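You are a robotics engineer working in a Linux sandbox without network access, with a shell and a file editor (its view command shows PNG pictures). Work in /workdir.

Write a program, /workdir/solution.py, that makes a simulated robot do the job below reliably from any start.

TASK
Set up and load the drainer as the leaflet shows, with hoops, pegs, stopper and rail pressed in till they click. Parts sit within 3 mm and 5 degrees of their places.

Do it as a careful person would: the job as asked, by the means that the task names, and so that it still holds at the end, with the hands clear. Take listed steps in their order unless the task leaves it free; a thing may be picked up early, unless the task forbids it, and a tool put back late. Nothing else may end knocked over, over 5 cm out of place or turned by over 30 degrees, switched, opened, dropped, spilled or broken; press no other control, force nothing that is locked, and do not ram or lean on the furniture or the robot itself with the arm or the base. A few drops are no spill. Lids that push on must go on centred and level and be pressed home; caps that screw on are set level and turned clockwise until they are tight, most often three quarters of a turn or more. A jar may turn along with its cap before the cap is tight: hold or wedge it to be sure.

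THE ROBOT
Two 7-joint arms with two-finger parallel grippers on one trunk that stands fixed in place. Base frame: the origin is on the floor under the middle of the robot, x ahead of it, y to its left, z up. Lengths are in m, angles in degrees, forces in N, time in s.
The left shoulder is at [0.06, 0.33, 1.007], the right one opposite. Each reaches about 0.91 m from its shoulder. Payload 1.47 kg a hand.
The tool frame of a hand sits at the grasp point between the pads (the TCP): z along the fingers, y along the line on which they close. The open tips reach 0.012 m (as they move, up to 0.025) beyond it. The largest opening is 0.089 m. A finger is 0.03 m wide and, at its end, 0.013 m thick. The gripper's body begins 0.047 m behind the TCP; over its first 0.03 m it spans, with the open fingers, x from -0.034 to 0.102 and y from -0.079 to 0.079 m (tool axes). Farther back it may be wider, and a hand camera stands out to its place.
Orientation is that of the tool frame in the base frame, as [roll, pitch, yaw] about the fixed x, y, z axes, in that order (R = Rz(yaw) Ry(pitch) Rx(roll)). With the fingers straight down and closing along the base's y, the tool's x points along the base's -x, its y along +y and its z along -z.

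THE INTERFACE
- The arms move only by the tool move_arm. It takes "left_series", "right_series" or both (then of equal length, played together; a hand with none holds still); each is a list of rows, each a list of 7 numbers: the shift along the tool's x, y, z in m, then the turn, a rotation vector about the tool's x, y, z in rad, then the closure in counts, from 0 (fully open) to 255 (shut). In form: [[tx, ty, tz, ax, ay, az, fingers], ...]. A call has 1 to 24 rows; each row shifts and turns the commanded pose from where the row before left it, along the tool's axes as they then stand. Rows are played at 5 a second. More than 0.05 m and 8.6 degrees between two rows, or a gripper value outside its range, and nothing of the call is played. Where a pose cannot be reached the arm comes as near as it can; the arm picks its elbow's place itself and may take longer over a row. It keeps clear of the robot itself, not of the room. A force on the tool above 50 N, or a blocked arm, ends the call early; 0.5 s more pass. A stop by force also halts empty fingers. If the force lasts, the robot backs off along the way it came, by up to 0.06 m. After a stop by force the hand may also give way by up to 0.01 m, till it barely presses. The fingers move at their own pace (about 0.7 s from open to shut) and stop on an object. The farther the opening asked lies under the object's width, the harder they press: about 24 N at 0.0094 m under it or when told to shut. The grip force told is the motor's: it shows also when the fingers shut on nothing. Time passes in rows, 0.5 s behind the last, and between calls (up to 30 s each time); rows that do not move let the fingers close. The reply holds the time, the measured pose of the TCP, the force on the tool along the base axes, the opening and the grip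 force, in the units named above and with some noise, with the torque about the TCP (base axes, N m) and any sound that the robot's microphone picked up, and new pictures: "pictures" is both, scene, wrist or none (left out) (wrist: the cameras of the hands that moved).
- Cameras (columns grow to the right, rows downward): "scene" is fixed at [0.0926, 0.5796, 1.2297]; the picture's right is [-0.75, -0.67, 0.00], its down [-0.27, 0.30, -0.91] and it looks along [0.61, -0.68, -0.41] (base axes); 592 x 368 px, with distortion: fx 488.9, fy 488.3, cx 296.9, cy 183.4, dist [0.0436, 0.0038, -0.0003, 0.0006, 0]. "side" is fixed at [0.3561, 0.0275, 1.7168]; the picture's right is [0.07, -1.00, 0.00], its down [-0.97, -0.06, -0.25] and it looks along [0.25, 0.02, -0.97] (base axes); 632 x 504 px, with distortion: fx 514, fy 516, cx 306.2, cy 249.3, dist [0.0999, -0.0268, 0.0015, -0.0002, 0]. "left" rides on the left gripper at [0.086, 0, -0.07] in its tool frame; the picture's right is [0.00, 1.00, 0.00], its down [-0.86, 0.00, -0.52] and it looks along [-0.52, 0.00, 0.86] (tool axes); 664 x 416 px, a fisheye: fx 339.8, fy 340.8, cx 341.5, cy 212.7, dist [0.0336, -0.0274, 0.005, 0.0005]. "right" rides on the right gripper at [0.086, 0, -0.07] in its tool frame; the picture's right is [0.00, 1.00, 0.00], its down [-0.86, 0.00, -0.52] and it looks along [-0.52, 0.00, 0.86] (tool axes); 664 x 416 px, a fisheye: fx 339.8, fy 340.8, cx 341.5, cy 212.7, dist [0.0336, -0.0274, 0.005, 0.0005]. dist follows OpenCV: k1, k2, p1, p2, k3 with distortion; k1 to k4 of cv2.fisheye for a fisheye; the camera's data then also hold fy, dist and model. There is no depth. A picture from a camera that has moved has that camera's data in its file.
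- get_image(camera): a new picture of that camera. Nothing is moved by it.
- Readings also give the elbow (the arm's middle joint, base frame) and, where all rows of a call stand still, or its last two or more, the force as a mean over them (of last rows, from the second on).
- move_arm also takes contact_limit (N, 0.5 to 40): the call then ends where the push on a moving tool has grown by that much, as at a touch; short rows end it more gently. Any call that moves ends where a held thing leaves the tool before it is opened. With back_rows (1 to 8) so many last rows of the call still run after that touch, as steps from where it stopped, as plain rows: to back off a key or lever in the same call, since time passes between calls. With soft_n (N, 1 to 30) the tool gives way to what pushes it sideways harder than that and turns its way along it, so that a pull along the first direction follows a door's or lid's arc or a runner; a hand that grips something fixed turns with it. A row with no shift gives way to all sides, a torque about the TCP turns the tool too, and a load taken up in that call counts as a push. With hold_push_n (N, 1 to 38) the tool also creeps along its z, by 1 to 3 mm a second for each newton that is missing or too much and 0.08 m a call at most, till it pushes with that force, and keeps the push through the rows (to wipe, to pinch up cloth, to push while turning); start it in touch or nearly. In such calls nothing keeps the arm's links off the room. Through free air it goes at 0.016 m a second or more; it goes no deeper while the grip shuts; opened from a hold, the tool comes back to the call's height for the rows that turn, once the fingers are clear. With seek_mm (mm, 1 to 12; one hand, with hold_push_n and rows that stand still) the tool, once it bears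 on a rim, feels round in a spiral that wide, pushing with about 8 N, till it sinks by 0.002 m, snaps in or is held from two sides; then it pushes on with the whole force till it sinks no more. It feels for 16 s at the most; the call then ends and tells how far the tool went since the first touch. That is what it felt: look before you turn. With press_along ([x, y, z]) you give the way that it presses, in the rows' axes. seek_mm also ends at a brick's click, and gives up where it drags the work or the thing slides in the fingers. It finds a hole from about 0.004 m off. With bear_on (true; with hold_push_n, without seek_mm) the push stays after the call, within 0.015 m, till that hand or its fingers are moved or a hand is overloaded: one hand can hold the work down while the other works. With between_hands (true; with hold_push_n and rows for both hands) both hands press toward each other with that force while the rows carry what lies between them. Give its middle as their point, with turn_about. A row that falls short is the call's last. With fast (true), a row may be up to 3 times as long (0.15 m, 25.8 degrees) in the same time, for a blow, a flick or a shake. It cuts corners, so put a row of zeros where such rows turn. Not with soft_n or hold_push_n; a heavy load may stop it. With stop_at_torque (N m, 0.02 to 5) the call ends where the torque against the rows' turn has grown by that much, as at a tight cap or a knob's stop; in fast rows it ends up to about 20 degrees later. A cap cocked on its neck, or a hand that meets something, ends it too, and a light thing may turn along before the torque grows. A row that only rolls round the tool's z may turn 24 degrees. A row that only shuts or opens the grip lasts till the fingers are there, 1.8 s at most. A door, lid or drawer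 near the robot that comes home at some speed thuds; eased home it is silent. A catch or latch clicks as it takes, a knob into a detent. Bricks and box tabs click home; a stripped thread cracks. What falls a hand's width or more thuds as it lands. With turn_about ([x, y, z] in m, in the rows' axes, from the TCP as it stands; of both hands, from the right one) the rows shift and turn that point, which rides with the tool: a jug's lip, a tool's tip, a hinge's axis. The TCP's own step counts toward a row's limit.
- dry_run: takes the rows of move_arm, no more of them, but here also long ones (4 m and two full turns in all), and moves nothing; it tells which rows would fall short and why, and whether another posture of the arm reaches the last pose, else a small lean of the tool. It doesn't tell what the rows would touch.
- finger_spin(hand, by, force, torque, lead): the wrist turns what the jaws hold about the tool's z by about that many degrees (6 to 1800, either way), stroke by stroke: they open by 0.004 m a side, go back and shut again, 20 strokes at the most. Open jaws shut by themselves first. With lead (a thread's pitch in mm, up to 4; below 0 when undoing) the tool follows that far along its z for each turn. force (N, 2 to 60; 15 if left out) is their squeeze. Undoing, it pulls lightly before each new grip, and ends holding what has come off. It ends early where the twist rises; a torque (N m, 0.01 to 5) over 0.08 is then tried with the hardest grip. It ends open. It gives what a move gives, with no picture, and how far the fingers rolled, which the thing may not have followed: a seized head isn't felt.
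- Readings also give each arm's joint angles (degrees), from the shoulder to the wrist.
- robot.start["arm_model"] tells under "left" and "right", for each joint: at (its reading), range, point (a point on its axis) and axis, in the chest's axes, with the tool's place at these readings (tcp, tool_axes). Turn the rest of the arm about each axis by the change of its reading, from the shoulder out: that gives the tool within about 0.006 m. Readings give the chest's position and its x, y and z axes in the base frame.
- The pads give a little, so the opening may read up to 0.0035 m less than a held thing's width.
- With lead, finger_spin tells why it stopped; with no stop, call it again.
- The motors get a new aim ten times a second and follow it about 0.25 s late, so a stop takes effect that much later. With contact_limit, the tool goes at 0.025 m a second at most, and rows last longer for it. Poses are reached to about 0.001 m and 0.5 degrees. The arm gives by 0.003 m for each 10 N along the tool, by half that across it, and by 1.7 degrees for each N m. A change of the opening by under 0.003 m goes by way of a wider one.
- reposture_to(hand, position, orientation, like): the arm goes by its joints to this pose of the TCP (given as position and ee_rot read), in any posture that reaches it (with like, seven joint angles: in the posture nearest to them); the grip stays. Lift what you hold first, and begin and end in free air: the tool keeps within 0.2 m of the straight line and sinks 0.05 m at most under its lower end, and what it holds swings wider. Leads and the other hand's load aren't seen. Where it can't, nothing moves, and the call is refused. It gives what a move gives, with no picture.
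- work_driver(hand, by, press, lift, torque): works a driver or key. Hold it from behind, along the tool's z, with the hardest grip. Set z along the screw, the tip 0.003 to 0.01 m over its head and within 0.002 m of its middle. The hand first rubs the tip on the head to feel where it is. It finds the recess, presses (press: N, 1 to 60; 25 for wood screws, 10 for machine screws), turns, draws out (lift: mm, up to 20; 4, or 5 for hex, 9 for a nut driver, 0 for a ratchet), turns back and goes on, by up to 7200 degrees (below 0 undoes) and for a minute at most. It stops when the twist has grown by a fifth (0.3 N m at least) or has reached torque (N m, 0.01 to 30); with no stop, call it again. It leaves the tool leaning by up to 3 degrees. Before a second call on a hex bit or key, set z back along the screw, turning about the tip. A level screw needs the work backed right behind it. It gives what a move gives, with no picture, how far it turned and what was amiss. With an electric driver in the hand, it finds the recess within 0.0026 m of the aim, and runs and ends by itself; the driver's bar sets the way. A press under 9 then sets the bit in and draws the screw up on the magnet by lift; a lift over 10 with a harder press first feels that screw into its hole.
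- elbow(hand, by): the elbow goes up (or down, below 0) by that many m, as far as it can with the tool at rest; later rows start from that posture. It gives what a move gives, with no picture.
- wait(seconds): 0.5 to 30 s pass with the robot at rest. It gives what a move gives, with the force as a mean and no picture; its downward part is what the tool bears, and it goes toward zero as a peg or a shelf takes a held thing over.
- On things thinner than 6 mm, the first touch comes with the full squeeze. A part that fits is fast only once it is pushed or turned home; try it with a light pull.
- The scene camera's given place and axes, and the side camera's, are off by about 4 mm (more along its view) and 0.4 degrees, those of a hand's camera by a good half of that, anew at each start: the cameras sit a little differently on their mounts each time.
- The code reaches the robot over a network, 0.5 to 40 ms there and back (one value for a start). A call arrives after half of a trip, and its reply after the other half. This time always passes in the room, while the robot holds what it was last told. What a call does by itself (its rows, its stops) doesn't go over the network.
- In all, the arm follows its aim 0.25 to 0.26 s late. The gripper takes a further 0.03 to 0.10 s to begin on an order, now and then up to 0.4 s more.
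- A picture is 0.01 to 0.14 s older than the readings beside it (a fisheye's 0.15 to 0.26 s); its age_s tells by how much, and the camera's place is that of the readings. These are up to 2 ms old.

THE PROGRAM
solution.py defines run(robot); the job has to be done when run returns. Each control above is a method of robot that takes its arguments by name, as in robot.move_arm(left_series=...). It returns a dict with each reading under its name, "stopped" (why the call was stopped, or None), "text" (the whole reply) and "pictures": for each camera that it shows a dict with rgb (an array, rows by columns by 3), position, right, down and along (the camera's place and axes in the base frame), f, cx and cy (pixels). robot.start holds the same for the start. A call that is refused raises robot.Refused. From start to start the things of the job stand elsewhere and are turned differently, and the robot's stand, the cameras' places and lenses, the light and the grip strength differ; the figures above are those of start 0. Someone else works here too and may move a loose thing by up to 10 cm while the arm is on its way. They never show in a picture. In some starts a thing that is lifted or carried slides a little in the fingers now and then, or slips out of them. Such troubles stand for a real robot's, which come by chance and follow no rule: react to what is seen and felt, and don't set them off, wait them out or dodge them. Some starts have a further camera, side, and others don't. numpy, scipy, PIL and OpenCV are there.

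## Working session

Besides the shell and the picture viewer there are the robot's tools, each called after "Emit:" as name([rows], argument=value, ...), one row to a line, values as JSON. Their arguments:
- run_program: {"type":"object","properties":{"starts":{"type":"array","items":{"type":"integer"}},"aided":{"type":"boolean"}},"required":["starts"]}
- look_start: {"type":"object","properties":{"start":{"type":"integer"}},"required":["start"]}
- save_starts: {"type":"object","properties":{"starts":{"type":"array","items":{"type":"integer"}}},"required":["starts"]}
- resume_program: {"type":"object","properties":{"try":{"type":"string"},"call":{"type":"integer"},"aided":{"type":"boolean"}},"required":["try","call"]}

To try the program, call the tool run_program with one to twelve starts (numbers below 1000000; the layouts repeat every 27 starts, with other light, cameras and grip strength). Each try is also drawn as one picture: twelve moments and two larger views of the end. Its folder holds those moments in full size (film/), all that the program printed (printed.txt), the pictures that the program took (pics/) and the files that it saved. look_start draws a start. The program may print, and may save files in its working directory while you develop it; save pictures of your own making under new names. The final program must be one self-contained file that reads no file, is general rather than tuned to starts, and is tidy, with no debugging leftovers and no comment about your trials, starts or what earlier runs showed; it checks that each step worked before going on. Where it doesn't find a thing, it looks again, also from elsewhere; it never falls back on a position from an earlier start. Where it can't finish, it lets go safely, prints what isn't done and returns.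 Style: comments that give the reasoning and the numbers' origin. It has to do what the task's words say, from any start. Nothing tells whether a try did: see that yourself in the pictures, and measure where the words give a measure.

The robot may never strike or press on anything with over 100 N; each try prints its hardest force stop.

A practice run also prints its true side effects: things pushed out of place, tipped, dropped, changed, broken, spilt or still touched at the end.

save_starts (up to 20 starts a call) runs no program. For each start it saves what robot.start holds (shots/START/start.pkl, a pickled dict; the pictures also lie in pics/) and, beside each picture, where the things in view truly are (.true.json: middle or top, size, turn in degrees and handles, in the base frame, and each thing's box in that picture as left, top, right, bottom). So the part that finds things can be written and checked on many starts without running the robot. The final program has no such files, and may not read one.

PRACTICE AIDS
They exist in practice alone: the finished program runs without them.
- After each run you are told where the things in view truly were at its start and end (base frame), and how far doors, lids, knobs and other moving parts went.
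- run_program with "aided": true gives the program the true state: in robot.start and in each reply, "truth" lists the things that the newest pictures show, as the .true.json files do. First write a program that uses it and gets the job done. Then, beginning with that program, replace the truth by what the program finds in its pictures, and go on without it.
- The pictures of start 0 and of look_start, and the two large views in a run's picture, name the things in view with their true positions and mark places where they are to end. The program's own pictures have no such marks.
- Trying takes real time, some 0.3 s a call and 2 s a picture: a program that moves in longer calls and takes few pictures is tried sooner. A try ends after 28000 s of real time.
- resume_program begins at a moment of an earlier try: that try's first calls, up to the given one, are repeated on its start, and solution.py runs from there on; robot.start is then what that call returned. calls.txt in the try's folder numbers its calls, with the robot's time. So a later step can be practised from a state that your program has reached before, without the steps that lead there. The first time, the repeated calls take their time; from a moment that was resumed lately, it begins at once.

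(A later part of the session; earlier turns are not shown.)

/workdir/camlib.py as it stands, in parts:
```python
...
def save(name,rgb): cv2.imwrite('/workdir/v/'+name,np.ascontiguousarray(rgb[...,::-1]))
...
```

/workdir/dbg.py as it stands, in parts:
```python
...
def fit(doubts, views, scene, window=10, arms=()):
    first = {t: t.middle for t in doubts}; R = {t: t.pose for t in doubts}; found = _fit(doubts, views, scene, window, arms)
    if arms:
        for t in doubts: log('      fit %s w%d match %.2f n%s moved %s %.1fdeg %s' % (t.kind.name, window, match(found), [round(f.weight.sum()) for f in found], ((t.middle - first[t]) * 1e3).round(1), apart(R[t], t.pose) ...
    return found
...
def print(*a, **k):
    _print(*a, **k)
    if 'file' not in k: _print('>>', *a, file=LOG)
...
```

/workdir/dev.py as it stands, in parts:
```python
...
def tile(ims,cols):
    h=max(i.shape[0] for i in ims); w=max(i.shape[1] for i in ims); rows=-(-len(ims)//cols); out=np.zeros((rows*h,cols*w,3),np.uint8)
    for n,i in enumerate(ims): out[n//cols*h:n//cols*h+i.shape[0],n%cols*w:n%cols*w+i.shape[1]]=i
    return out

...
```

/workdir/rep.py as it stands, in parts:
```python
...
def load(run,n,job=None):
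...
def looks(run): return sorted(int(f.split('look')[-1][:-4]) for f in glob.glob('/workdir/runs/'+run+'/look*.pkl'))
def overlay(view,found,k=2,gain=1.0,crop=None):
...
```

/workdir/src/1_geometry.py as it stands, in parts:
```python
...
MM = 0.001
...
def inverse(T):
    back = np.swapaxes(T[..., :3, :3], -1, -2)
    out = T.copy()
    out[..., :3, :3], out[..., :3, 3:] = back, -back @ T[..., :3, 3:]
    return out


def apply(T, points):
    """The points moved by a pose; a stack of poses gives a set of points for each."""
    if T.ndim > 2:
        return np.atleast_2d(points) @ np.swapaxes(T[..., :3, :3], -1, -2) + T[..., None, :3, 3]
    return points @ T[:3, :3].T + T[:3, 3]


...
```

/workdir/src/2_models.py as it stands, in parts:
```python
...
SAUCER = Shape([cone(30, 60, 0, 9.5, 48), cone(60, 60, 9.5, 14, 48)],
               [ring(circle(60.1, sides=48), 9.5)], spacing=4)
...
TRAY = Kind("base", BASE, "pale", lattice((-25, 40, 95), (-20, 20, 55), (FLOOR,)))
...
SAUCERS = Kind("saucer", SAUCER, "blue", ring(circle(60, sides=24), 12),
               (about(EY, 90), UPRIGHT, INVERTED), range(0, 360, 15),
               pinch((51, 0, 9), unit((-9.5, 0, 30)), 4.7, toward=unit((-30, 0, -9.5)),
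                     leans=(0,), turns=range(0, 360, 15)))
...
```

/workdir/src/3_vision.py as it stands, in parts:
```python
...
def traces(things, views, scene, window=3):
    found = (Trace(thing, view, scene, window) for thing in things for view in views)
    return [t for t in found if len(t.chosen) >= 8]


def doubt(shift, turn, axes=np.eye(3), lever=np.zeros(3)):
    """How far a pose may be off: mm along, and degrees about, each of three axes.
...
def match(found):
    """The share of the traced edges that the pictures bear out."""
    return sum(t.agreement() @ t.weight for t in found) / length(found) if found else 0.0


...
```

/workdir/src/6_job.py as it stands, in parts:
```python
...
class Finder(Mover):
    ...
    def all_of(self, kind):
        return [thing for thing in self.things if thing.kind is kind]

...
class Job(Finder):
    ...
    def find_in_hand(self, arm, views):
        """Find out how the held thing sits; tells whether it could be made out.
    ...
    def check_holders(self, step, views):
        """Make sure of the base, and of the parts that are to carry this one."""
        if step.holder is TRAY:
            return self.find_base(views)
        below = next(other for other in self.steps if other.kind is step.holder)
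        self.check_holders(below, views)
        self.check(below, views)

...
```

```bash
cd /workdir; cat rep.py; cat dev.py; cat src/3_vision.py
```

```text
from dev import *
np.set_printoptions(precision=2,suppress=True,linewidth=220)
KINDS = {k.name: k for k in (TRAY, PARTS_BOARD, SURROUNDINGS, HOOPS, PEGS, STOPPERS, RAILS, CUPS, DIVIDERS, SAUCERS, GLASSES)}
_d=open('/workdir/dbg.py').read(); exec(_d[_d.index('def restore'):_d.index('def wrap')])
class R0:
    class Refused(Exception): pass
def load(run,n,job=None):
    run=glob.glob('/workdir/runs/'+run+'*')[0] if not os.path.isdir('/workdir/runs/'+run) else '/workdir/runs/'+run
    if job is None:
        r=R0(); r.start=pickle.load(open(run+'/start.pkl','rb')); job=Job(r)
    f=run+'/look%03d.pkl'%n
    if not os.path.exists(f):
        restore(job,pickle.load(open(run+'/state%03d.pkl'%n,'rb'))); return job,[],None
    d=pickle.load(open(f,'rb')); restore(job,d['state'])
    V=[]
    for side,png in d['views']:
        rgb=cv2.imdecode(png,1); v=View(rgb,job.arms[side=='right'],job.hands()); v.rgb=rgb; V.append(v)
    return job,V,d['truth']
def looks(run): return sorted(int(f.split('look')[-1][:-4]) for f in glob.glob('/workdir/runs/'+run+'/look*.pkl'))
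def overlay(view,found,k=2,gain=1.0,crop=None):
    im=cv2.resize(np.clip(view.rgb*gain,0,255).astype(np.uint8),None,fx=k,fy=k,interpolation=cv2.INTER_CUBIC)
    for t in found:
        if t.view is not view: continue
        for p,a in zip(t.pixels,t.agreement()):
            q=np.round((p+0.5)*k-0.5).astype(int); cv2.circle(im,tuple(q),1 if k>=2 else 0,(0,255,0) if a>0.5 else (255,0,255),-1)
    if crop is not None:
        c=np.clip(view.project(crop[0]).astype(int),crop[1],(664-crop[1],416-crop[1])); im=im[(c[1]-crop[1])*k:(c[1]+crop[1])*k,(c[0]-crop[1])*k:(c[0]+crop[1])*k]
    return im
def truly(thing,truth):
    T=[t for t in true_things(truth or []) if t.kind is thing.kind]
    return min(T,key=lambda t:np.linalg.norm(t.middle-thing.middle)) if T else None
if __name__=='__main__':
    ims=[]
    for a in sys.argv[2:]:
        j,V,tr=load(sys.argv[1],int(a))
        F=traces([t for t in j.things if t is not j.board],V,j.things)
        ims+=[overlay(v,F,1 if len(sys.argv)>4 else 2) for v in V]
    save('a.png',tile(ims,3 if len(sys.argv)>4 else 2))
def views_of(run,ns,last=None):
    job,_,_=load(run,last or ns[-1]); mounts=[a.mount for a in job.arms]; V=[]
    for n in ns:
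        _,v,tr=load(run,n,job); V+=v
    load(run,last or ns[-1],job)
    return job,V
def survey_of(run):
    L=looks(run); job,V=views_of(run,L[:8],L[8]); return job,V
import sys,glob,pickle,time,types,os
import numpy as np, cv2
def build(extra=''):
    src=''.join(open(f).read() for f in sorted(glob.glob('/workdir/src/[0-9]_*.py')))
    return src+extra
exec(compile(build(),'sol','exec'))
def save(name,rgb): cv2.imwrite('/workdir/v/'+name,np.ascontiguousarray(np.clip(rgb,0,255).astype(np.uint8)[...,::-1]))
class FArm:
    def __init__(s,n): s.name=n; s.mount=np.eye(4)
class FThing:
    def __init__(s,name,shape,pose_): s.name,s.shape,s.pose=name,shape,pose_
    @property
    def middle(s): return apply(s.pose,s.shape.middle)
SH={'drainer base':BASE,'brown parts board':BOARD,'saucer hoop':HOOP,'orange peg':PEG,'black drain stopper':STOPPER,'steel rail':RAIL,'hooked cutlery cup':CUP,'cup divider':DIVIDER,'saucer':SAUCER,'amber tea glass':GLASS}
KD={n:[k for k in (TRAY,PARTS_BOARD,HOOPS,PEGS,STOPPERS,RAILS,CUPS,DIVIDERS,SAUCERS,GLASSES) if k.shape is sh][0] for n,sh in SH.items()}
def true_pose(t):
    sh=SH[t['name']]; tilt=t.get('tilt',0); T=about(EZ,t['yaw'])
    if t['name']=='cup divider': T=T@about(EX,tilt)
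    elif t['name']=='saucer': T=T@about(EY,tilt)
    T=shifted(T,np.array(t['centre'])-apply(T,sh.middle))
    return T
def true_things(tr):
    out=[]
    for t in tr:
        if t['name'] in SH and not any(o.name==t['name'] and np.linalg.norm(o.c-t['centre'])<0.01 for o in out):
            o=Thing(KD[t['name']],true_pose(t)); o.name=t['name']; o.c=np.array(t['centre']); o.t=t; out.append(o)
    return out
def load_survey(f):
    d=pickle.load(open(f,'rb')); arms={h:FArm(h) for h in('left','right')}
    V=[]
    for i,v in enumerate(d['views']):
        a=arms[v['hand']]; a.pose=pose(v['R'],v['p']); c=v['pic']
        if i<2: a.mount=inverse(a.pose)@pose(spin(spin_of(np.column_stack([c[k] for k in('right','down','along')]))),c['position'])
        V.append(View(c,a,[(hand_shape(round(v['w']*1000)),a.pose)]))
    return d,arms,V
def overlay(view,found,k=2,gain=1.0):
    im=cv2.resize(np.clip(view.lens['rgb']*gain,0,255).astype(np.uint8),None,fx=k,fy=k,interpolation=cv2.INTER_CUBIC)
    for t in found:
        if t.view is not view: continue
        for p,a in zip(t.pixels,t.agreement()):
            q=np.round((p+0.5)*k-0.5).astype(int); cv2.circle(im,tuple(q),0 if k<4 else 1,(0,255,0) if a>0.5 else (255,0,255),-1)
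    return im
def tile(ims,cols):
    h=max(i.shape[0] for i in ims); w=max(i.shape[1] for i in ims); rows=-(-len(ims)//cols); out=np.zeros((rows*h,cols*w,3),np.uint8)
    for n,i in enumerate(ims): out[n//cols*h:n//cols*h+i.shape[0],n%cols*w:n%cols*w+i.shape[1]]=i
    return out

def edge_stats(data,shape,round_=False):
    """data: list of traces of that shape. Displacement of each edge line, in the part's frame (mm)."""
    from collections import defaultdict
    G=defaultdict(list)
    for t in data:
        k=np.argmax(t.strength*np.exp(-0.5*(t.offsets/1.5)**2),1); i=np.arange(len(k)); o=t.offsets[i,k]; w=(t.strength*np.exp(-0.5*(t.offsets/2.0)**2))[i,k]
        sl=t.slope@t.T[:3,:3]*MM
        for c,oo,ww,s_,tw in zip(t.chosen,o,w,sl,t.weight):
            p=shape.points[c]*1000; a=shape.along[c]
            if round_:
                r=np.hypot(*p[:2]); key=('side',round(p[2]/20)*20) if shape.smooth[c] else ('r%.1f'%r if 0 else 'r%d'%round(r),'z%.1f'%p[2]); J=[s_[:2]@p[:2]/r,s_[2]]
            else:
                ax=np.argmax(np.abs(a))
                if abs(a[ax])<0.999: continue
                oth=[j for j in range(3) if j!=ax]; key=tuple('%s%.1f'%('xyz'[j],p[j]) for j in oth); J=s_[oth]
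            G[key].append((*J,oo,ww,tw))
    for key in sorted(G,key=str):
        A=np.array(G[key]); w=A[:,3]*A[:,4]
        if A[:,4].sum()<15: continue
        H=(A[:,:2].T*w)@A[:,:2]+np.eye(2)*0.02*w.sum(); x=np.linalg.solve(H,(A[:,:2].T*w)@A[:,2])
        print('   ',key,'n %d seen %.2f'%(A[:,4].sum(),w.sum()/A[:,4].sum()),x.round(2),'sd',np.sqrt(np.diag(np.linalg.inv(H))*w.sum()).round(1))


# ---------------------------------------------------------------- pictures

def edge_field(image):
    """Edge contrast times (cos, sin) of twice the gradient's angle, from all three colours."""
    gx, gy = (cv2.Scharr(image, cv2.CV_32F, *d, scale=1 / 32) for d in ((1, 0), (0, 1)))
    total = np.ones((1, 3), np.float32)
    field = np.dstack([cv2.transform(gx * gx - gy * gy, total), cv2.transform(2 * gx * gy, total)])
    size = np.sqrt(cv2.magnitude(field[..., 0], field[..., 1])) + 1e-3
    # Contrast is taken relative to the local brightness, so shade counts like sun.
    level = cv2.GaussianBlur(cv2.transform(image, total / 3), (0, 0), 3) + 25
    return field / (size * level)[..., None]


def sample(image, pixels):
    pixels = pixels.astype(np.float32)
    return cv2.remap(image, pixels[..., 0], pixels[..., 1], cv2.INTER_LINEAR)


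class Sight:
    """What the camera of an arm sees with the tool at a pose; hands are (shape, pose)."""

    def __init__(self, arm, tool, hands):
        self.arm, self.tool, self.hands = arm, tool, hands

    @property
    def camera(self):
        return self.tool @ self.arm.mount

    def project(self, points):
        """Pixels of points, by OpenCV's fisheye model."""
        lens, local = self.arm.lens, apply(inverse(self.camera), points)
        aside = np.hypot(local[..., 0], local[..., 1]) + 1e-9
        angle = np.arctan2(aside, local[..., 2])
        bent = angle * np.polyval([*lens["dist"][::-1], 1], angle ** 2)
        scale = (bent / aside)[..., None] * (lens["f"], lens["fy"])
        return local[..., :2] * scale + (lens["cx"], lens["cy"])

    def shows(self, points, blockers=()):
        """Which points lie in the picture and behind neither a hand nor a blocker."""
        camera, pixels = self.camera, self.project(points)
        height, width = self.arm.lens["rgb"].shape[:2]
        seen = np.all((pixels > 6) & (pixels < (width - 6, height - 6)), -1)
        seen &= angle_between(points - camera[:3, 3], camera[:3, 2]) < 58   # the corners are black
        for shape, place in [*self.hands, *blockers]:
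            back = inverse(place)
            seen[seen] = ~shape.hides(apply(back, points[seen]), apply(back, camera[:3, 3]))
        return seen


class View(Sight):
    """A picture that the camera of an arm has taken where it is now."""

    def __init__(self, rgb, arm, hands):
        super().__init__(arm, arm.pose, hands)
        self.image = cv2.GaussianBlur(rgb.astype(np.float32), (0, 0), 0.6)
        self.edges = edge_field(self.image)

    def tints(self):
        """How well each pixel fits each of the colours (0 to 255)."""
        red, green, blue = cv2.split(np.log(self.image + 4))
        measures = np.dstack([red - green, blue - green, green - np.median(green)])
        return np.dstack([255 * np.exp(-0.5 * np.sum(((measures - middle) / spread) ** 2, -1))
                          for middle, spread in np.float32(list(COLOURS.values()))]).astype(np.uint8)


class Trace:
    """The edges of one thing in one view, and the picture's edges near each of them."""

    PEAKS = 5

    def __init__(self, thing, view, scene, window):
        shape, place, camera = thing.shape, thing.pose, view.camera
        eye = apply(inverse(place), camera[:3, 3])
        chosen = shape.facing(eye)
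        blockers = [(t.shape, t.pose) for t in scene if t is not thing] + [(shape, place)]
        chosen = chosen[view.shows(apply(place, shape.skin(chosen)), blockers)]
        self.thing, self.view, self.chosen = thing, view, chosen
        self.points = apply(place, shape.apparent(chosen, eye))
        self.pixels = view.project(self.points)
        if not len(chosen):
            return
        slopes = np.stack([view.project(self.points + 1e-4 * e) - self.pixels
                           for e in np.eye(3)], -1) / 1e-4
        tangent = np.einsum("nij,nj->ni", slopes, shape.along[chosen] @ place[:3, :3].T)
        self.normal = unit(tangent[:, ::-1] * (1, -1))
        self.slope = np.einsum("ni,nij->nj", self.normal, slopes)
        # Errors along an edge go together, so 20 pixels of it count as one reading.
        self.weight = np.linalg.norm(tangent, axis=1) * shape.spacing / 20
        self.find_peaks(window)

    def find_peaks(self, window):
        steps = np.arange(-window, window + 0.1, 0.5)
        nx, ny = self.normal.T
        field = sample(self.view.edges, self.pixels[:, None] + steps[:, None] * self.normal[:, None])
        line = field[..., 0] * (nx * nx - ny * ny)[:, None] + field[..., 1] * (2 * nx * ny)[:, None]
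        before, here, after = line[:, :-4], line[:, 2:-2], line[:, 4:]
        is_peak = (here > line[:, 1:-3]) & (here >= line[:, 3:-1])
        # Grain gives contrasts of up to 0.012; from 0.04 on an edge is beyond doubt.
        strength = np.where(is_peak, np.clip((here - 0.012) / 0.03, 0, 1), 0)
        vertex = 0.5 * (before - after) / np.minimum(before - 2 * here + after, -1e-6)
        best = np.argsort(-strength * here, axis=1)[:, :self.PEAKS]
        self.offsets = np.take_along_axis(steps[2:-2] + np.clip(vertex, -0.5, 0.5), best, 1)
        self.strength = np.take_along_axis(strength, best, 1)

    def slopes_for(self, centre, axes):
        """Pixels across each edge for a shift along, and a turn about, the given axes."""
        return np.hstack([self.slope @ axes, np.cross(self.points - centre, self.slope) @ axes])

    def agreement(self):
        """For each edge sample, how well an edge of the picture lies on it (0 to 1)."""
        return (self.strength * np.exp(-0.5 * (self.offsets / 1.2) ** 2)).max(1)


def traces(things, views, scene, window=3):
    found = (Trace(thing, view, scene, window) for thing in things for view in views)
    return [t for t in found if len(t.chosen) >= 8]


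def doubt(shift, turn, axes=np.eye(3), lever=np.zeros(3)):
    """How far a pose may be off: mm along, and degrees about, each of three axes.

    lever leads from the point about which the thing turns to its middle.
    """
    spread = np.zeros((6, 6))
    spread[:3, :3] = axes * np.asarray(shift) * MM
    spread[3:, 3:] = axes * np.radians(turn)
    spread[:3, 3:] = np.cross(spread[3:, 3:].T, lever).T
    return spread


def settle_edges(slopes, found, start, blur, tries):
    """The most likely unknowns (in units of their doubt), by annealed soft matching.

    Each edge sample is drawn to the picture's edges near it. The pull reaches
    `blur` pixels at first and narrows, so that close parallel edges sort
    themselves out. Several starting guesses are run and the best one is kept.
    """
    offsets, strength, weight = (np.concatenate([getattr(t, k) for t in found])
                                 for k in ("offsets", "strength", "weight"))
    guesses = start + np.random.default_rng(0).normal(size=(tries, len(start))) * 0.8
    guesses[0] = start
    for width in np.geomspace(blur, 0.7, 14):
        misses = offsets - ((guesses - start) @ slopes.T)[..., None]
        pulls = strength * np.exp(-0.5 * (misses / width) ** 2)
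        support = pulls.sum(-1) + 0.08
        score = np.log(support) @ weight - 0.5 * np.sum(guesses ** 2, 1)
        trust = weight / support / width ** 2
        stiffness = slopes.T * (trust * pulls.sum(-1))[:, None] @ slopes + np.eye(len(start))
        force = (trust * (pulls * misses).sum(-1)) @ slopes - guesses
        guesses = guesses + np.linalg.solve(stiffness, force[..., None])[..., 0]
    return guesses[np.argmax(score)]


def fit(doubts, views, scene, window=10, arms=()):
    """Move the things (doubts: thing -> doubt) so that their edges match the views.

    With arms, the mounts of their cameras are fitted as well. The robot's data
    have them about 3 mm and 0.25 degrees off.
    """
    owners = [*doubts, *arms]
    spreads = {**doubts, **{arm: doubt(3.5, 0.3) for arm in arms}}
    first = {**{t: t.pose for t in doubts}, **{arm: arm.mount for arm in arms}}
    slots = {owner: slice(6 * i, 6 * i + 6) for i, owner in enumerate(owners)}
    unknowns = np.zeros(6 * len(owners))
    for reach, tries in ((window, 1 if arms else 12), (max(window / 2, 4), 1), (4, 1)):
        found = traces(doubts, views, scene, reach)
        if not found:
            return []
        rows = []
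        for t in found:
            row = np.zeros((len(t.points), len(unknowns)))
            row[:, slots[t.thing]] = t.slopes_for(t.thing.middle, np.eye(3)) @ spreads[t.thing]
            if t.view.arm in arms:
                camera = t.view.camera
                row[:, slots[t.view.arm]] = (-t.slopes_for(camera[:3, 3], camera[:3, :3])
                                             @ spreads[t.view.arm])
            rows.append(row)
        unknowns = settle_edges(np.vstack(rows), found, unknowns, reach / 3, tries)
        for owner in owners:
            shift, turn = np.split(spreads[owner] @ unknowns[slots[owner]], 2)
            if owner in doubts:
                middle = apply(first[owner], owner.shape.middle)
                owner.pose = pose(spin(turn), middle + shift) @ at(*-middle) @ first[owner]
            else:
                owner.mount = first[owner] @ pose(spin(turn), shift)
    return traces(doubts, views, scene)


def length(found):
    """How much edge is traced, in readings."""
    return sum(t.weight.sum() for t in found)


def match(found):
    """The share of the traced edges that the pictures bear out."""
    return sum(t.agreement() @ t.weight for t in found) / length(found) if found else 0.0


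def tint(thing, views, scene):
    """How well the thing's core shows its colour where nothing else hides it."""
    core, values = apply(thing.pose, thing.kind.core), []
    blockers = [(t.shape, t.pose) for t in scene if t is not thing]
    for view in views:
        seen = view.shows(core + 0.5 * MM * EZ, blockers)
        if seen.any():
            values.append(sample(view.tints[..., thing.kind.colour], view.project(core[seen])[None])[0])
    return np.concatenate(values).mean() / 255 if values else 0.0


class Search:
    """Looks for things by stacking the views, as seen from above, level by level.

    An edge or a colour that really lies at a level falls on the same spot in
    all views; anything higher or lower is smeared out.
    """

    BINS = 8

    def __init__(self, views, low, high, cell):
        self.views, self.cell, self.low = views, cell, np.array(low[:2])
        self.size = 8 * np.ceil((np.array(high[:2]) - self.low) / cell / 8).astype(int)
        self.levels = {}

    def level(self, index):
        """Evidence for edges in each of the directions, then for each colour."""
        if index not in self.levels:
            # Projecting every eighth point is enough: the lens bends smoothly.
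            xs, ys = (low + self.cell * (np.arange(-8, n + 8, 8) + 3.5) for low, n in zip(self.low, self.size))
            points = lattice(xs, ys, (index * 2 * self.cell,))
            edges = tints = count = 0
            for view in self.views:
                coarse = np.column_stack([view.project(points), view.shows(points)])
                fine = cv2.resize(np.float32(coarse).reshape(len(xs), len(ys), 3), None, fx=8, fy=8)[8:-8, 8:-8]
                seen = np.float32(fine[..., 2:] > 0.75)
                field = edge_field(sample(view.image, fine))
                edges = edges + seen * field / (cv2.magnitude(field[..., 0], field[..., 1])[..., None] + 0.04)
                tints, count = tints + seen * sample(view.tints, fine), count + seen
            edges, tints = edges / np.maximum(count, 1.5), tints / np.maximum(count, 1.5) / 255
            angles = 2 * np.pi * np.arange(self.BINS) / self.BINS
            maps = [cv2.dilate(edges @ np.float32([np.cos(a), np.sin(a)]), np.ones((3, 3))) for a in angles]
            self.levels[index] = np.stack(maps + list(np.moveaxis(tints, -1, 0))).astype(np.float16)
        return self.levels[index]

    def template(self, kind, stance):
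        """The level edges that show from above, and their directions."""
        shape, eye = kind.shape, apply(inverse(stance), np.array([0.01, 0.02, 2.0]))
        chosen = shape.facing(eye)
        chosen = chosen[~shape.hides(shape.skin(chosen), eye)]
        along = shape.along[chosen] @ stance[:3, :3].T
        level = np.flatnonzero(np.abs(along[:, 2]) < 0.6)
        level = level[np.random.default_rng(0).permutation(len(level))[:90]]
        return apply(stance, shape.points[chosen[level]]), along[level]

    def gather(self, points, channels, cache):
        """The mean evidence under the points, for every place of their origin."""
        total = np.zeros(self.size, np.float32)
        steps = np.round(points / (self.cell, self.cell, 2 * self.cell)).astype(int)
        for (i, j, k), channel in zip(steps, channels):
            if (k, channel) not in cache:
                cache[k, channel] = self.level(k)[channel].astype(np.float32)
            source = cache[k, channel][max(i, 0):max(self.size[0] + i, 0), max(j, 0):max(self.size[1] + j, 0)]
            total[max(-i, 0):, max(-j, 0):][:source.shape[0], :source.shape[1]] += source
        return total / len(points)

    def score(self, kind, option, points, along, core, cache):
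        """Edges times colour. A little of each is granted, so that neither rules a place out alone."""
        dx, dy, _ = (along @ option[:3, :3].T).T
        bins = np.round(-np.arctan2(dy, dx) / np.pi * self.BINS).astype(int) % self.BINS
        return ((self.gather(apply(option, points), bins, cache) + 0.05)
                * (self.gather(apply(option, core), [self.BINS + kind.colour] * len(core), cache) + 0.1))

    def guesses(self, kind, stances, heights):
        """Poses of a kind, resting in one of the stances at one of the heights; the likeliest first."""
        found = []
        for stance in stances:
            points, along = self.template(kind, stance)
            core, cache, plumb = apply(stance, kind.core), {}, abs(stance[2, 2]) > 0.99
            span = 360 / len(kind.twins) if plumb else 360
            turns = int(np.radians(span) * np.hypot(*points.T[:2]).max() / (2.5 * self.cell)) + 1
            turns = 1 if kind.round and plumb else turns
            for z in heights:
                options = [at(z=z) @ about(EZ, yaw) for yaw in np.arange(turns) * span / turns]
                scores = np.array([self.score(kind, option, points, along, core, cache) for option in options])
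                best, which = scores.max(0), scores.argmax(0)
                peaks = np.argwhere(best == cv2.dilate(best, np.ones((9, 9))))
                for cell in sorted(map(tuple, peaks), key=lambda cell: -best[cell])[:10]:
                    found.append((best[cell], at(*self.low + self.cell * np.array(cell)) @ options[which[cell]] @ stance))
        return [place for _, place in sorted(found, key=lambda entry: -entry[0])]
```

```bash
cd /workdir; export OMP_NUM_THREADS=1 OPENBLAS_NUM_THREADS=1; cat > t36.py <<'E'
from rep import *
def show(run,n):
    job,V,tr=load(run,n); base=job.all_of(TRAY)[0]
    for s in job.all_of(SAUCERS):
        loc=inverse(base.pose)@s.pose
        if abs(loc[0,3])>0.13: continue
        a=(inverse(base.pose)@s.pose)
        print(run,n,'held' if any(x.load is s for x in job.arms) else '', 'prior',(apply(a,SAUCER.middle)*1e3).round(1),'yaw %.1f lean %.1f'%(np.degrees(np.arcsin(a[1,2])),np.degrees(np.arcsin(a[2,2]))),end=' ')
        for sp,w in ((doubt(2,4),12),(doubt(2,4),6)): F=fit({s:sp},V,job.things,w)
        a=(inverse(base.pose)@s.pose)
        T=[t for t in tr if t['name']=='saucer']; t=min(T,key=lambda t:np.linalg.norm(s.middle-t['centre']))
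        print('fit',(apply(a,SAUCER.middle)*1e3).round(1),'yaw %.1f lean %.1f'%(np.degrees(np.arcsin(a[1,2])),np.degrees(np.arcsin(a[2,2]))),'m %.2f'%match(F),[round(f.weight.sum()) for f in F],'truth',(apply(inverse(base.pose),np.array(t['centre']))*1e3).round(1),t['yaw'],t['tilt'])
for run in ['036_start12','031_start2','031_start16']:
    for n in looks(run)[8:]:
        d=pickle.load(open('runs/%s/look%03d.pkl'%(run,n),'rb'))
        if len(d['views'])==2 and any(k=='saucer' and abs(p[1,3]-d['state']['things'][0][1][1,3])<0.13 for k,p in d['state']['things']): show(run,n)
E
timeout 500 python3 t36.py
```

```text
036_start12 368 held prior [-94.7   2.1 163.4] yaw 0.1 lean 0.4 fit [-94.8   0.1 165.4] yaw 0.5 lean 0.4 m 0.74 [53, 31] truth [-94.7   1.5 163.3] -88.0 89
036_start12 375  prior [-94.2  -0.4  81.6] yaw -0.1 lean 0.0 fit [-97.    0.7  80.9] yaw -0.1 lean 2.4 m 0.84 [36, 29] truth [-96.7  -0.5  80.3] -95.0 87
036_start12 468 held prior [-96.5  -0.7 162.5] yaw -0.0 lean 0.1 fit [-96.8  -1.2 161.8] yaw 0.4 lean 0.6 m 0.80 [53, 31] truth [-96.7  -1.5 161.3] -29.0 89
036_start12 475  prior [-95.2   0.4  81.4] yaw 0.0 lean 0.1 fit [-97.2   0.4  79.4] yaw -0.1 lean 2.1 m 0.75 [36, 26] truth [-97.7  -0.5  80.3] -44.0 87
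031_start2 159 held prior [-96.3  -0.5 161.5] yaw -0.1 lean 0.1 fit [-95.9  -0.4 162.4] yaw -0.5 lean 0.9 m 0.78 [56, 22] truth [-96.   -1.  162.2] -80.0 89
031_start2 166  prior [-93.6  -0.3  81. ] yaw -0.2 lean 0.1 fit [-95.8  -3.5  79. ] yaw 0.1 lean -0.6 m 0.69 [37, 21] truth [-97.   -1.   80.2] -85.0 87
031_start2 178  prior [-97.4  -1.9  81.6] yaw 0.9 lean 1.7 fit [-98.1   0.5  80.4] yaw -0.6 lean 1.6 m 0.79 [26, 14] truth [-97.   -1.   80.2] -85.0 87
031_start2 178 held prior [-66.3  -0.2 164.3] yaw -0.2 lean 0.1 fit [-67.3  -0.6 161.5] yaw 0.1 lean 0.4 m 0.76 [54, 33] truth [-67.   -1.  161.2] -144.0 89
031_start2 185  prior [-97.4  -1.9  81.6] yaw 0.9 lean 1.7 fit [-98.2  -0.2  81. ] yaw 0.0 lean 1.7 m 0.88 [33, 23] truth [-97.   -1.   80.2] -85.0 87
031_start2 185  prior [-65.4   0.4  81.5] yaw -0.1 lean -0.0 fit [-67.3   0.1  81.5] yaw -0.0 lean 1.6 m 0.78 [39, 30] truth [-67.   -1.   80.2] -112.0 88
031_start2 197  prior [-97.4  -1.9  81.6] yaw 0.9 lean 1.7 fit [-93.5  -0.9  76.7] yaw 0.4 lean 2.4 m 0.84 [17, 21] truth [-97.   -1.   80.2] -85.0 87
031_start2 197 held prior [-66.3   0.6 165.1] yaw -0.2 lean 0.1 fit [-65.   -0.6 168.6] yaw -1.2 lean 0.6 m 0.76 [53, 19] truth [-65.   -0.  168.2] -117.0 89
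031_start2 213  prior [-97.4  -1.9  81.6] yaw 0.9 lean 1.7 fit [-95.8  -1.   80. ] yaw 0.5 lean 3.3 m 0.87 [27, 6] truth [-97.   -1.   80.2] -85.0 87
031_start16 142 held prior [-94.6  -1.2 163.8] yaw -0.1 lean -0.1 fit [-95.5  -1.1 163.5] yaw 0.2 lean -0.6 m 0.81 [57, 13] truth [-95.9  -1.2 163.1] 14.0 90
031_start16 149  prior [-93.8   0.7  80.6] yaw -0.1 lean 0.1 fit [-96.6   0.   81.5] yaw 0.2 lean 2.0 m 0.82 [39, 21] truth [-96.9  -0.1  80.1] -83.0 87
031_start16 160 held prior [-65.6  -1.8 164.5] yaw -0.0 lean -0.0 fit [-65.7  -1.7 164.4] yaw 0.1 lean 0.3 m 0.77 [56, 14] truth [-65.9  -2.2 164.1] -109.0 89
031_start16 160  prior [-96.6  -0.1  81.5] yaw 0.2 lean 2.0 fit [-95.9   0.5  83.9] yaw -0.2 lean 1.8 m 0.80 [27, 9] truth [-96.9  -0.1  80.1] -83.0 87
031_start16 167  prior [-65.2   0.8  80.2] yaw -0.1 lean -0.1 fit [-67.4   0.6  77.3] yaw -0.1 lean 1.4 m 0.83 [38, 21] truth [-66.9  -0.2  80.1] -89.0 88
031_start16 167  prior [-96.6  -0.1  81.5] yaw 0.2 lean 2.0 fit [-96.1   0.2  80.9] yaw 0.5 lean 3.1 m 0.88 [34, 14] truth [-96.9  -0.1  80.1] -83.0 87
031_start16 186  prior [-66.5  -0.9  83.5] yaw 0.4 lean 0.9 fit [-66.8   0.4  80.9] yaw 0.5 lean 1.6 m 0.79 [43, 16] truth [-66.9  -0.2  80.1] -89.0 88
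031_start16 186  prior [-96.6  -0.1  81.5] yaw 0.2 lean 2.0 fit [-96.7   0.6  80.4] yaw 0.4 lean 3.1 m 0.88 [43, 28] truth [-96.9  -0.1  80.1] -83.0 87
031_start16 192  prior [-66.5  -0.9  83.5] yaw 0.4 lean 0.9 fit [-66.9   0.6  80.9] yaw 0.5 lean 1.6 m 0.79 [46, 16] truth [-66.9  -0.2  80.1] -89.0 88
031_start16 192  prior [-96.6  -0.1  81.5] yaw 0.2 lean 2.0 fit [-96.8   0.8  80.4] yaw 0.4 lean 3.1 m 0.87 [45, 28] truth [-96.9  -0.1  80.1] -83.0 87
```

```bash
cd /workdir; for r in runs/036_*; do echo $r; awk '/== step/{s=$4} s=="divider" && /fetch|watch|fit divider|fit cup|aim|sink|c2 |>>|n1  p.*w2[0-9]\..  $/{print}' $r/log.txt | grep -v "e\[.*w2.\..  $" | cut -c1-150; done | head -150
```

```text
runs/036_start12
   fetch divider left cost 2.1 w27+12 z[ 0.67  0.13 -0.73] x[-0.72 -0.14 -0.68]
      fit divider match 0.75 tint 0.88 n[22] moved [-0.6 -0.1 -0.7] 0.8deg err[-0.8  0.2  0.2] tilt 87.0/87 cpu 0.2
   watch [ 0.05 -0.28  0.11] cpu 0.6
      fit divider match 0.72 tint 0.49 n[16, 18] moved [-0.  -0.  -0.9] 0.1deg err[ 0.3 -0.4 -0. ] tilt 0.8/1 cpu 0.7
      fit cup match 0.80 tint 0.30 n[28, 37] moved [ 0.   0.5 -0.1] 1.4deg err[ 0.5  0.4 -0.4] tilt 0.2/1 cpu 0.1
   aim divider True [ 0.3  0.4 80.1]
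  #235 t531 l n1 c2 p[694.3 -96.9 970.3]  F[0 0 0] w28.0 TOUCH1 heard: pop
   sink divider  [ 0.2 -0.  75.4]
>> divider: the divider has unclicked a part
   fetch divider left cost 2.8 w27+12 z[ 0.67 -0.   -0.74] x[-0.74 -0.   -0.67]
      fit divider match 0.76 tint 0.90 n[19] moved [-1.   0.2 -0.9] 0.3deg err[-0.4 -0.2 -0.4] tilt 86.8/87 cpu 0.1
   watch [ 0.05 -0.28  0.11] cpu 0.6
      fit divider match 0.72 tint 0.39 n[19, 19] moved [-0.8 -0.  -0.7] 0.2deg err[ 0.2 -0.2 -0.2] tilt 2.5/2 cpu 0.7
      fit cup match 0.78 tint 0.46 n[28, 37] moved [-0.   1.4 -0.3] 0.2deg err[0.4 0.2 0.4] tilt 1.3/2 cpu 0.1
   aim divider True [-0.3  0.1 80.8]
  #295 t659 l n1 c2 p[693.3 -92.2 970.2]  F[0 0 0] w28.1 TOUCH1 heard: pop
   sink divider  [-0.9  0.2 74.4]
>> divider: the divider has unclicked a part
   fetch divider left cost 2.9 w27+12 z[ 0.67 -0.   -0.74] x[-0.74  0.   -0.67]
      fit divider match 0.81 tint 0.88 n[19] moved [-1.1 -0.3 -0.5] 0.3deg err[-1.7 -0.1 -0. ] tilt 86.9/87 cpu 0.2
   watch [ 0.05 -0.28  0.11] cpu 0.9
      fit divider match 0.70 tint 0.39 n[19, 19] moved [-0.7 -0.  -0.9] 0.2deg err[-0.4  0.6  0.8] tilt 2.4/3 cpu 0.8
      fit cup match 0.78 tint 0.48 n[28, 37] moved [-0.1  1.5 -0.6] 0.2deg err[-0.6  0.4  0.1] tilt 1.3/2 cpu 0.1
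   aim divider True [ 0.2  0.2 80.2]
   sink divider  [-0.4 -0.1 66.3]
   sink divider  [-1.   0.2 20.1]
      fit cup match 0.82 tint 0.37 n[38, 35] moved [ 0.5  1.7 -0.6] 0.2deg err[0.  0.5 0. ] tilt 1.5/2 cpu 0.1
      fit divider match 0.62 tint 0.45 n[13, 7] moved [ 0.1  0.9 -0.2] 0.7deg err[ 0.1  0.2 -0.8] tilt 1.8/2 cpu 0.1
runs/036_start19
   fetch divider right cost 2.0 w27+12 z[ 0.42  0.22 -0.88] x[-0.8  -0.38 -0.47]
      fit divider match 0.76 tint 0.58 n[23] moved [ 0.1  0.6 -0. ] 1.2deg err[-0.2  0.9  0.2] tilt 86.9/87 cpu 0.2
   watch [0.05 0.28 0.11] cpu 0.5
      fit divider match 0.71 tint 0.16 n[18, 20] moved [ 0.3 -0.  -0.3] 0.0deg err[ 0.7 -0.5  0.2] tilt 2.2/2 cpu 0.7
      fit cup match 0.69 tint 0.64 n[35, 28] moved [ 0.2  0.6 -1. ] 0.7deg err[ 0.  -0.3 -0.1] tilt 2.2/2 cpu 0.2
   aim divider True [ 0.1 -0.2 80.2]
   sink divider  [-0.1  0.1 65.6]
  #284 t610 r n2 c2 p[689.9 -94.5 910.9] e[ 0.1 -0.  -0.2] F[ 0  1 -1] w28.2  heard: pop
   sink divider  [-0.1  0.1 21.1]
>> divider: a part has come unclicked
>> divider: no grip on the divider is within reach
>> divider: no grip on the divider is within reach
>> divider: no grip on the divider is within reach
>> divider: no grip on the divider is within reach
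>> divider: no grip on the divider is within reach
>> divider: no grip on the divider is within reach
>> divider: no grip on the divider is within reach
>> Not done: divider, saucer, saucer, glass, glass
runs/036_start22
   fetch divider left cost 2.5 w27+12 z[ 0.37 -0.56 -0.74] x[ 0.4  -0.62  0.67]
      fit divider match 0.89 tint 0.80 n[25] moved [-0.3  0.2 -0. ] 0.2deg err[ 0.   0.1 -0.2] tilt 87.4/87 cpu 0.1
   watch [ 0.05 -0.28  0.11] cpu 0.5
      fit divider match 0.72 tint 0.26 n[35, 19] moved [ 3.  -0.  -0.5] 5.0deg err[ 0.4 -0.2 -0.3] tilt 5.0/4 cpu 0.8
      fit cup match 0.70 tint 0.35 n[54, 37] moved [ 0.3  1.  -0.5] 0.1deg err[-0.4  0.5 -0.2] tilt 1.5/2 cpu 0.1
   aim divider True [ 0.4 -0.5 79.5]
  #227 t504 l n1 c2 p[693.9 -91.4 973. ]  F[0 0 0] w28.1 TOUCH1 heard: pop
   sink divider  [ 0.5 -0.4 76.3]
>> divider: the divider has unclicked a part
   fetch divider left cost 2.3 w27+12 z[ 0.34 -0.58 -0.74] x[ 0.37 -0.64  0.67]
      fit divider match 0.85 tint 0.80 n[27] moved [-1.1  1.1 -0.1] 0.4deg err[-0.5  0.4  0.3] tilt 87.0/87 cpu 0.1
>> divider: the hand met something on its way to the divider
   fetch divider right cost 6.7 w37+12 z[-0.  0. -1.] x[-0.5   0.86  0.  ]
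      fit divider match 0.79 tint 0.55 n[28] moved [ 0.1  0.8 -0.3] 0.3deg err[-0.4  1.2 -0. ] tilt 86.7/87 cpu 0.2
   watch [-0.27 -0.09  0.1 ] cpu 0.7
      fit divider match 0.55 tint 0.51 n[16, 32] moved [ 0.5 -0.9 -0.3] 0.1deg err[ 0.2  0.  -0.3] tilt 86.9/87 cpu 0.7
   fetch divider right cost 2.8 w27+12 z[ 0.02 -0.03 -1.  ] x[-0.5   0.87 -0.03]
      fit divider match 0.78 tint 0.54 n[24] moved [ 0.6  0.5 -0.1] 0.4deg err[0.9 1.1 0. ] tilt 86.9/87 cpu 0.2
>> divider: the hand met something on its way to the divider
   fetch divider right cost 6.8 w37+12 z[-0.  0. -1.] x[-0.49  0.87  0.  ]
      fit divider match 0.83 tint 0.58 n[28] moved [-0.   0.5 -0.2] 0.1deg err[ 0.9  1.6 -0.2] tilt 86.9/87 cpu 0.1
   watch [-0.22 -0.18  0.1 ] cpu 0.7
      fit divider match 0.56 tint 0.59 n[15, 32] moved [ 0.3 -0.2  0.1] 0.2deg err[-0.2  0.6 -0.1] tilt 86.4/87 cpu 0.6
   fetch divider left cost 2.4 w27+12 z[ 0.39 -0.23 -0.89] x[ 0.77 -0.44  0.46]
      fit divider match 0.89 tint 0.68 n[25] moved [-0.2 -0.3 -0.4] 1.0deg err[-0.5  0.1  0.1] tilt 86.5/87 cpu 0.1
   watch [ 0.05 -0.28  0.11] cpu 0.5
      fit divider match 0.73 tint 0.35 n[37, 19] moved [-0.2 -0.  -0.9] 0.5deg err[-0.3  0.3 -0.2] tilt 2.9/3 cpu 0.7
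      fit cup match 0.72 tint 0.14 n[20, 38] moved [-0.   0.5 -0.4] 0.5deg err[-0.2  0.6 -0.1] tilt 1.1/2 cpu 0.1
   aim divider True [-0.8  0.3 80.3]
   sink divider  [-0.3 -0.1 66.4]
  #338 t793 l n2 c2 p[689.3 -91.7 911.1] e[-0.1  0.7 -1. ] F[0 0 0] w27.9  heard: pop
   sink divider  [-0.9 -0.3 19.4]
>> divider: a part has come unclicked
runs/036_start9
   fetch divider left cost 2.4 w27+12 z[ 0.2  -0.41 -0.89] x[ 0.35 -0.82  0.46]
      fit divider match 0.88 tint 0.87 n[26] moved [ 0.2 -0.2 -0.5] 0.4deg err[ 0.4 -0.1 -0.1] tilt 86.8/87 cpu 0.1
   watch [ 0.05 -0.28  0.11] cpu 0.7
      fit divider match 0.67 tint 0.45 n[37, 19] moved [-0.8  0.  -0.8] 1.6deg err[ 0.  -0.1 -1.5] tilt 2.7/2 cpu 0.8
      fit cup match 0.76 tint 0.36 n[19, 37] moved [ 1.5  1.6 -0.7] 0.1deg err[-0.4  0.9 -0.3] tilt 1.6/2 cpu 0.1
   aim divider True [ 0.4  0.5 80.6]
  #218 t456 l n1 c2 p[692.5 -90.7 966.5]  F[0 0 1] w28.0 TOUCH1 heard: pop
   sink divider  [ 0.4  0.3 75.6]
>> divider: the divider has unclicked a part
   fetch divider left cost 2.3 w27+12 z[ 0.34 -0.58 -0.74] x[ 0.37 -0.64  0.67]
      fit divider match 0.87 tint 0.88 n[27] moved [-0.4 -0.1 -0.2] 0.3deg err[ 0.2 -0.3  0.3] tilt 86.9/87 cpu 0.1
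   watch [ 0.05 -0.28  0.11] cpu 0.6
      fit divider match 0.65 tint 0.51 n[32, 19] moved [ 0.3 -0.  -0.2] 0.4deg err[ 0.3 -0.2 -0.2] tilt 3.0/2 cpu 0.7
      fit cup match 0.75 tint 0.32 n[47, 37] moved [ 1.2  1.4 -0.9] 0.3deg err[-0.7  0.7 -0.5] tilt 1.7/2 cpu 0.1
   aim divider True [-0.1  0.1 79.6]
  #290 t587 l n1 c2 p[693.7 -90.5 961.7] e[ 0.3  0.5 -0.2] F[0 1 0] w28.1  heard: pop
   sink divider  [-0.7  0.9 67.4]
   sink divider  [-0.2  1.1 20.6]
>> divider: a part has come unclicked
>> divider: no grip on the divider is within reach
>> divider: no grip on the divider is within reach
>> divider: no grip on the divider is within reach
>> divider: no grip on the divider is within reach
>> divider: no grip on the divider is within reach
>> divider: no grip on the divider is within reach
>> Not done: divider, saucer, saucer, glass, glass
```

```bash
cd /workdir; export OMP_NUM_THREADS=1 OPENBLAS_NUM_THREADS=1; cat > t37.py <<'E'
from rep import *
ims=[]
for run,n in (('036_start9',212),('036_start12',[l for l in looks('036_start12') if l<235][-1])):
    job,V,tr=load(run,n); step=job.steps[8]; arm=[a for a in job.arms if a.load][0]
    job.find_in_hand(arm,V); job.check_holders(step,V); cup=job.steps[7].part
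    F=traces([cup,arm.load],V,job.things)
    c=apply(cup.pose,np.array([-5.5,0,85])*MM)
    for v in V:
        ims.append(overlay(v,[],4,1.0,(c,90))); 
    for v in V:
        ims.append(overlay(v,F,4,1.0,(c,90)))
save('a.png',cv2.resize(tile(ims,4),None,fx=0.7,fy=0.7,interpolation=cv2.INTER_AREA))
E
timeout 500 python3 t37.py
```

```text
(no output)
```

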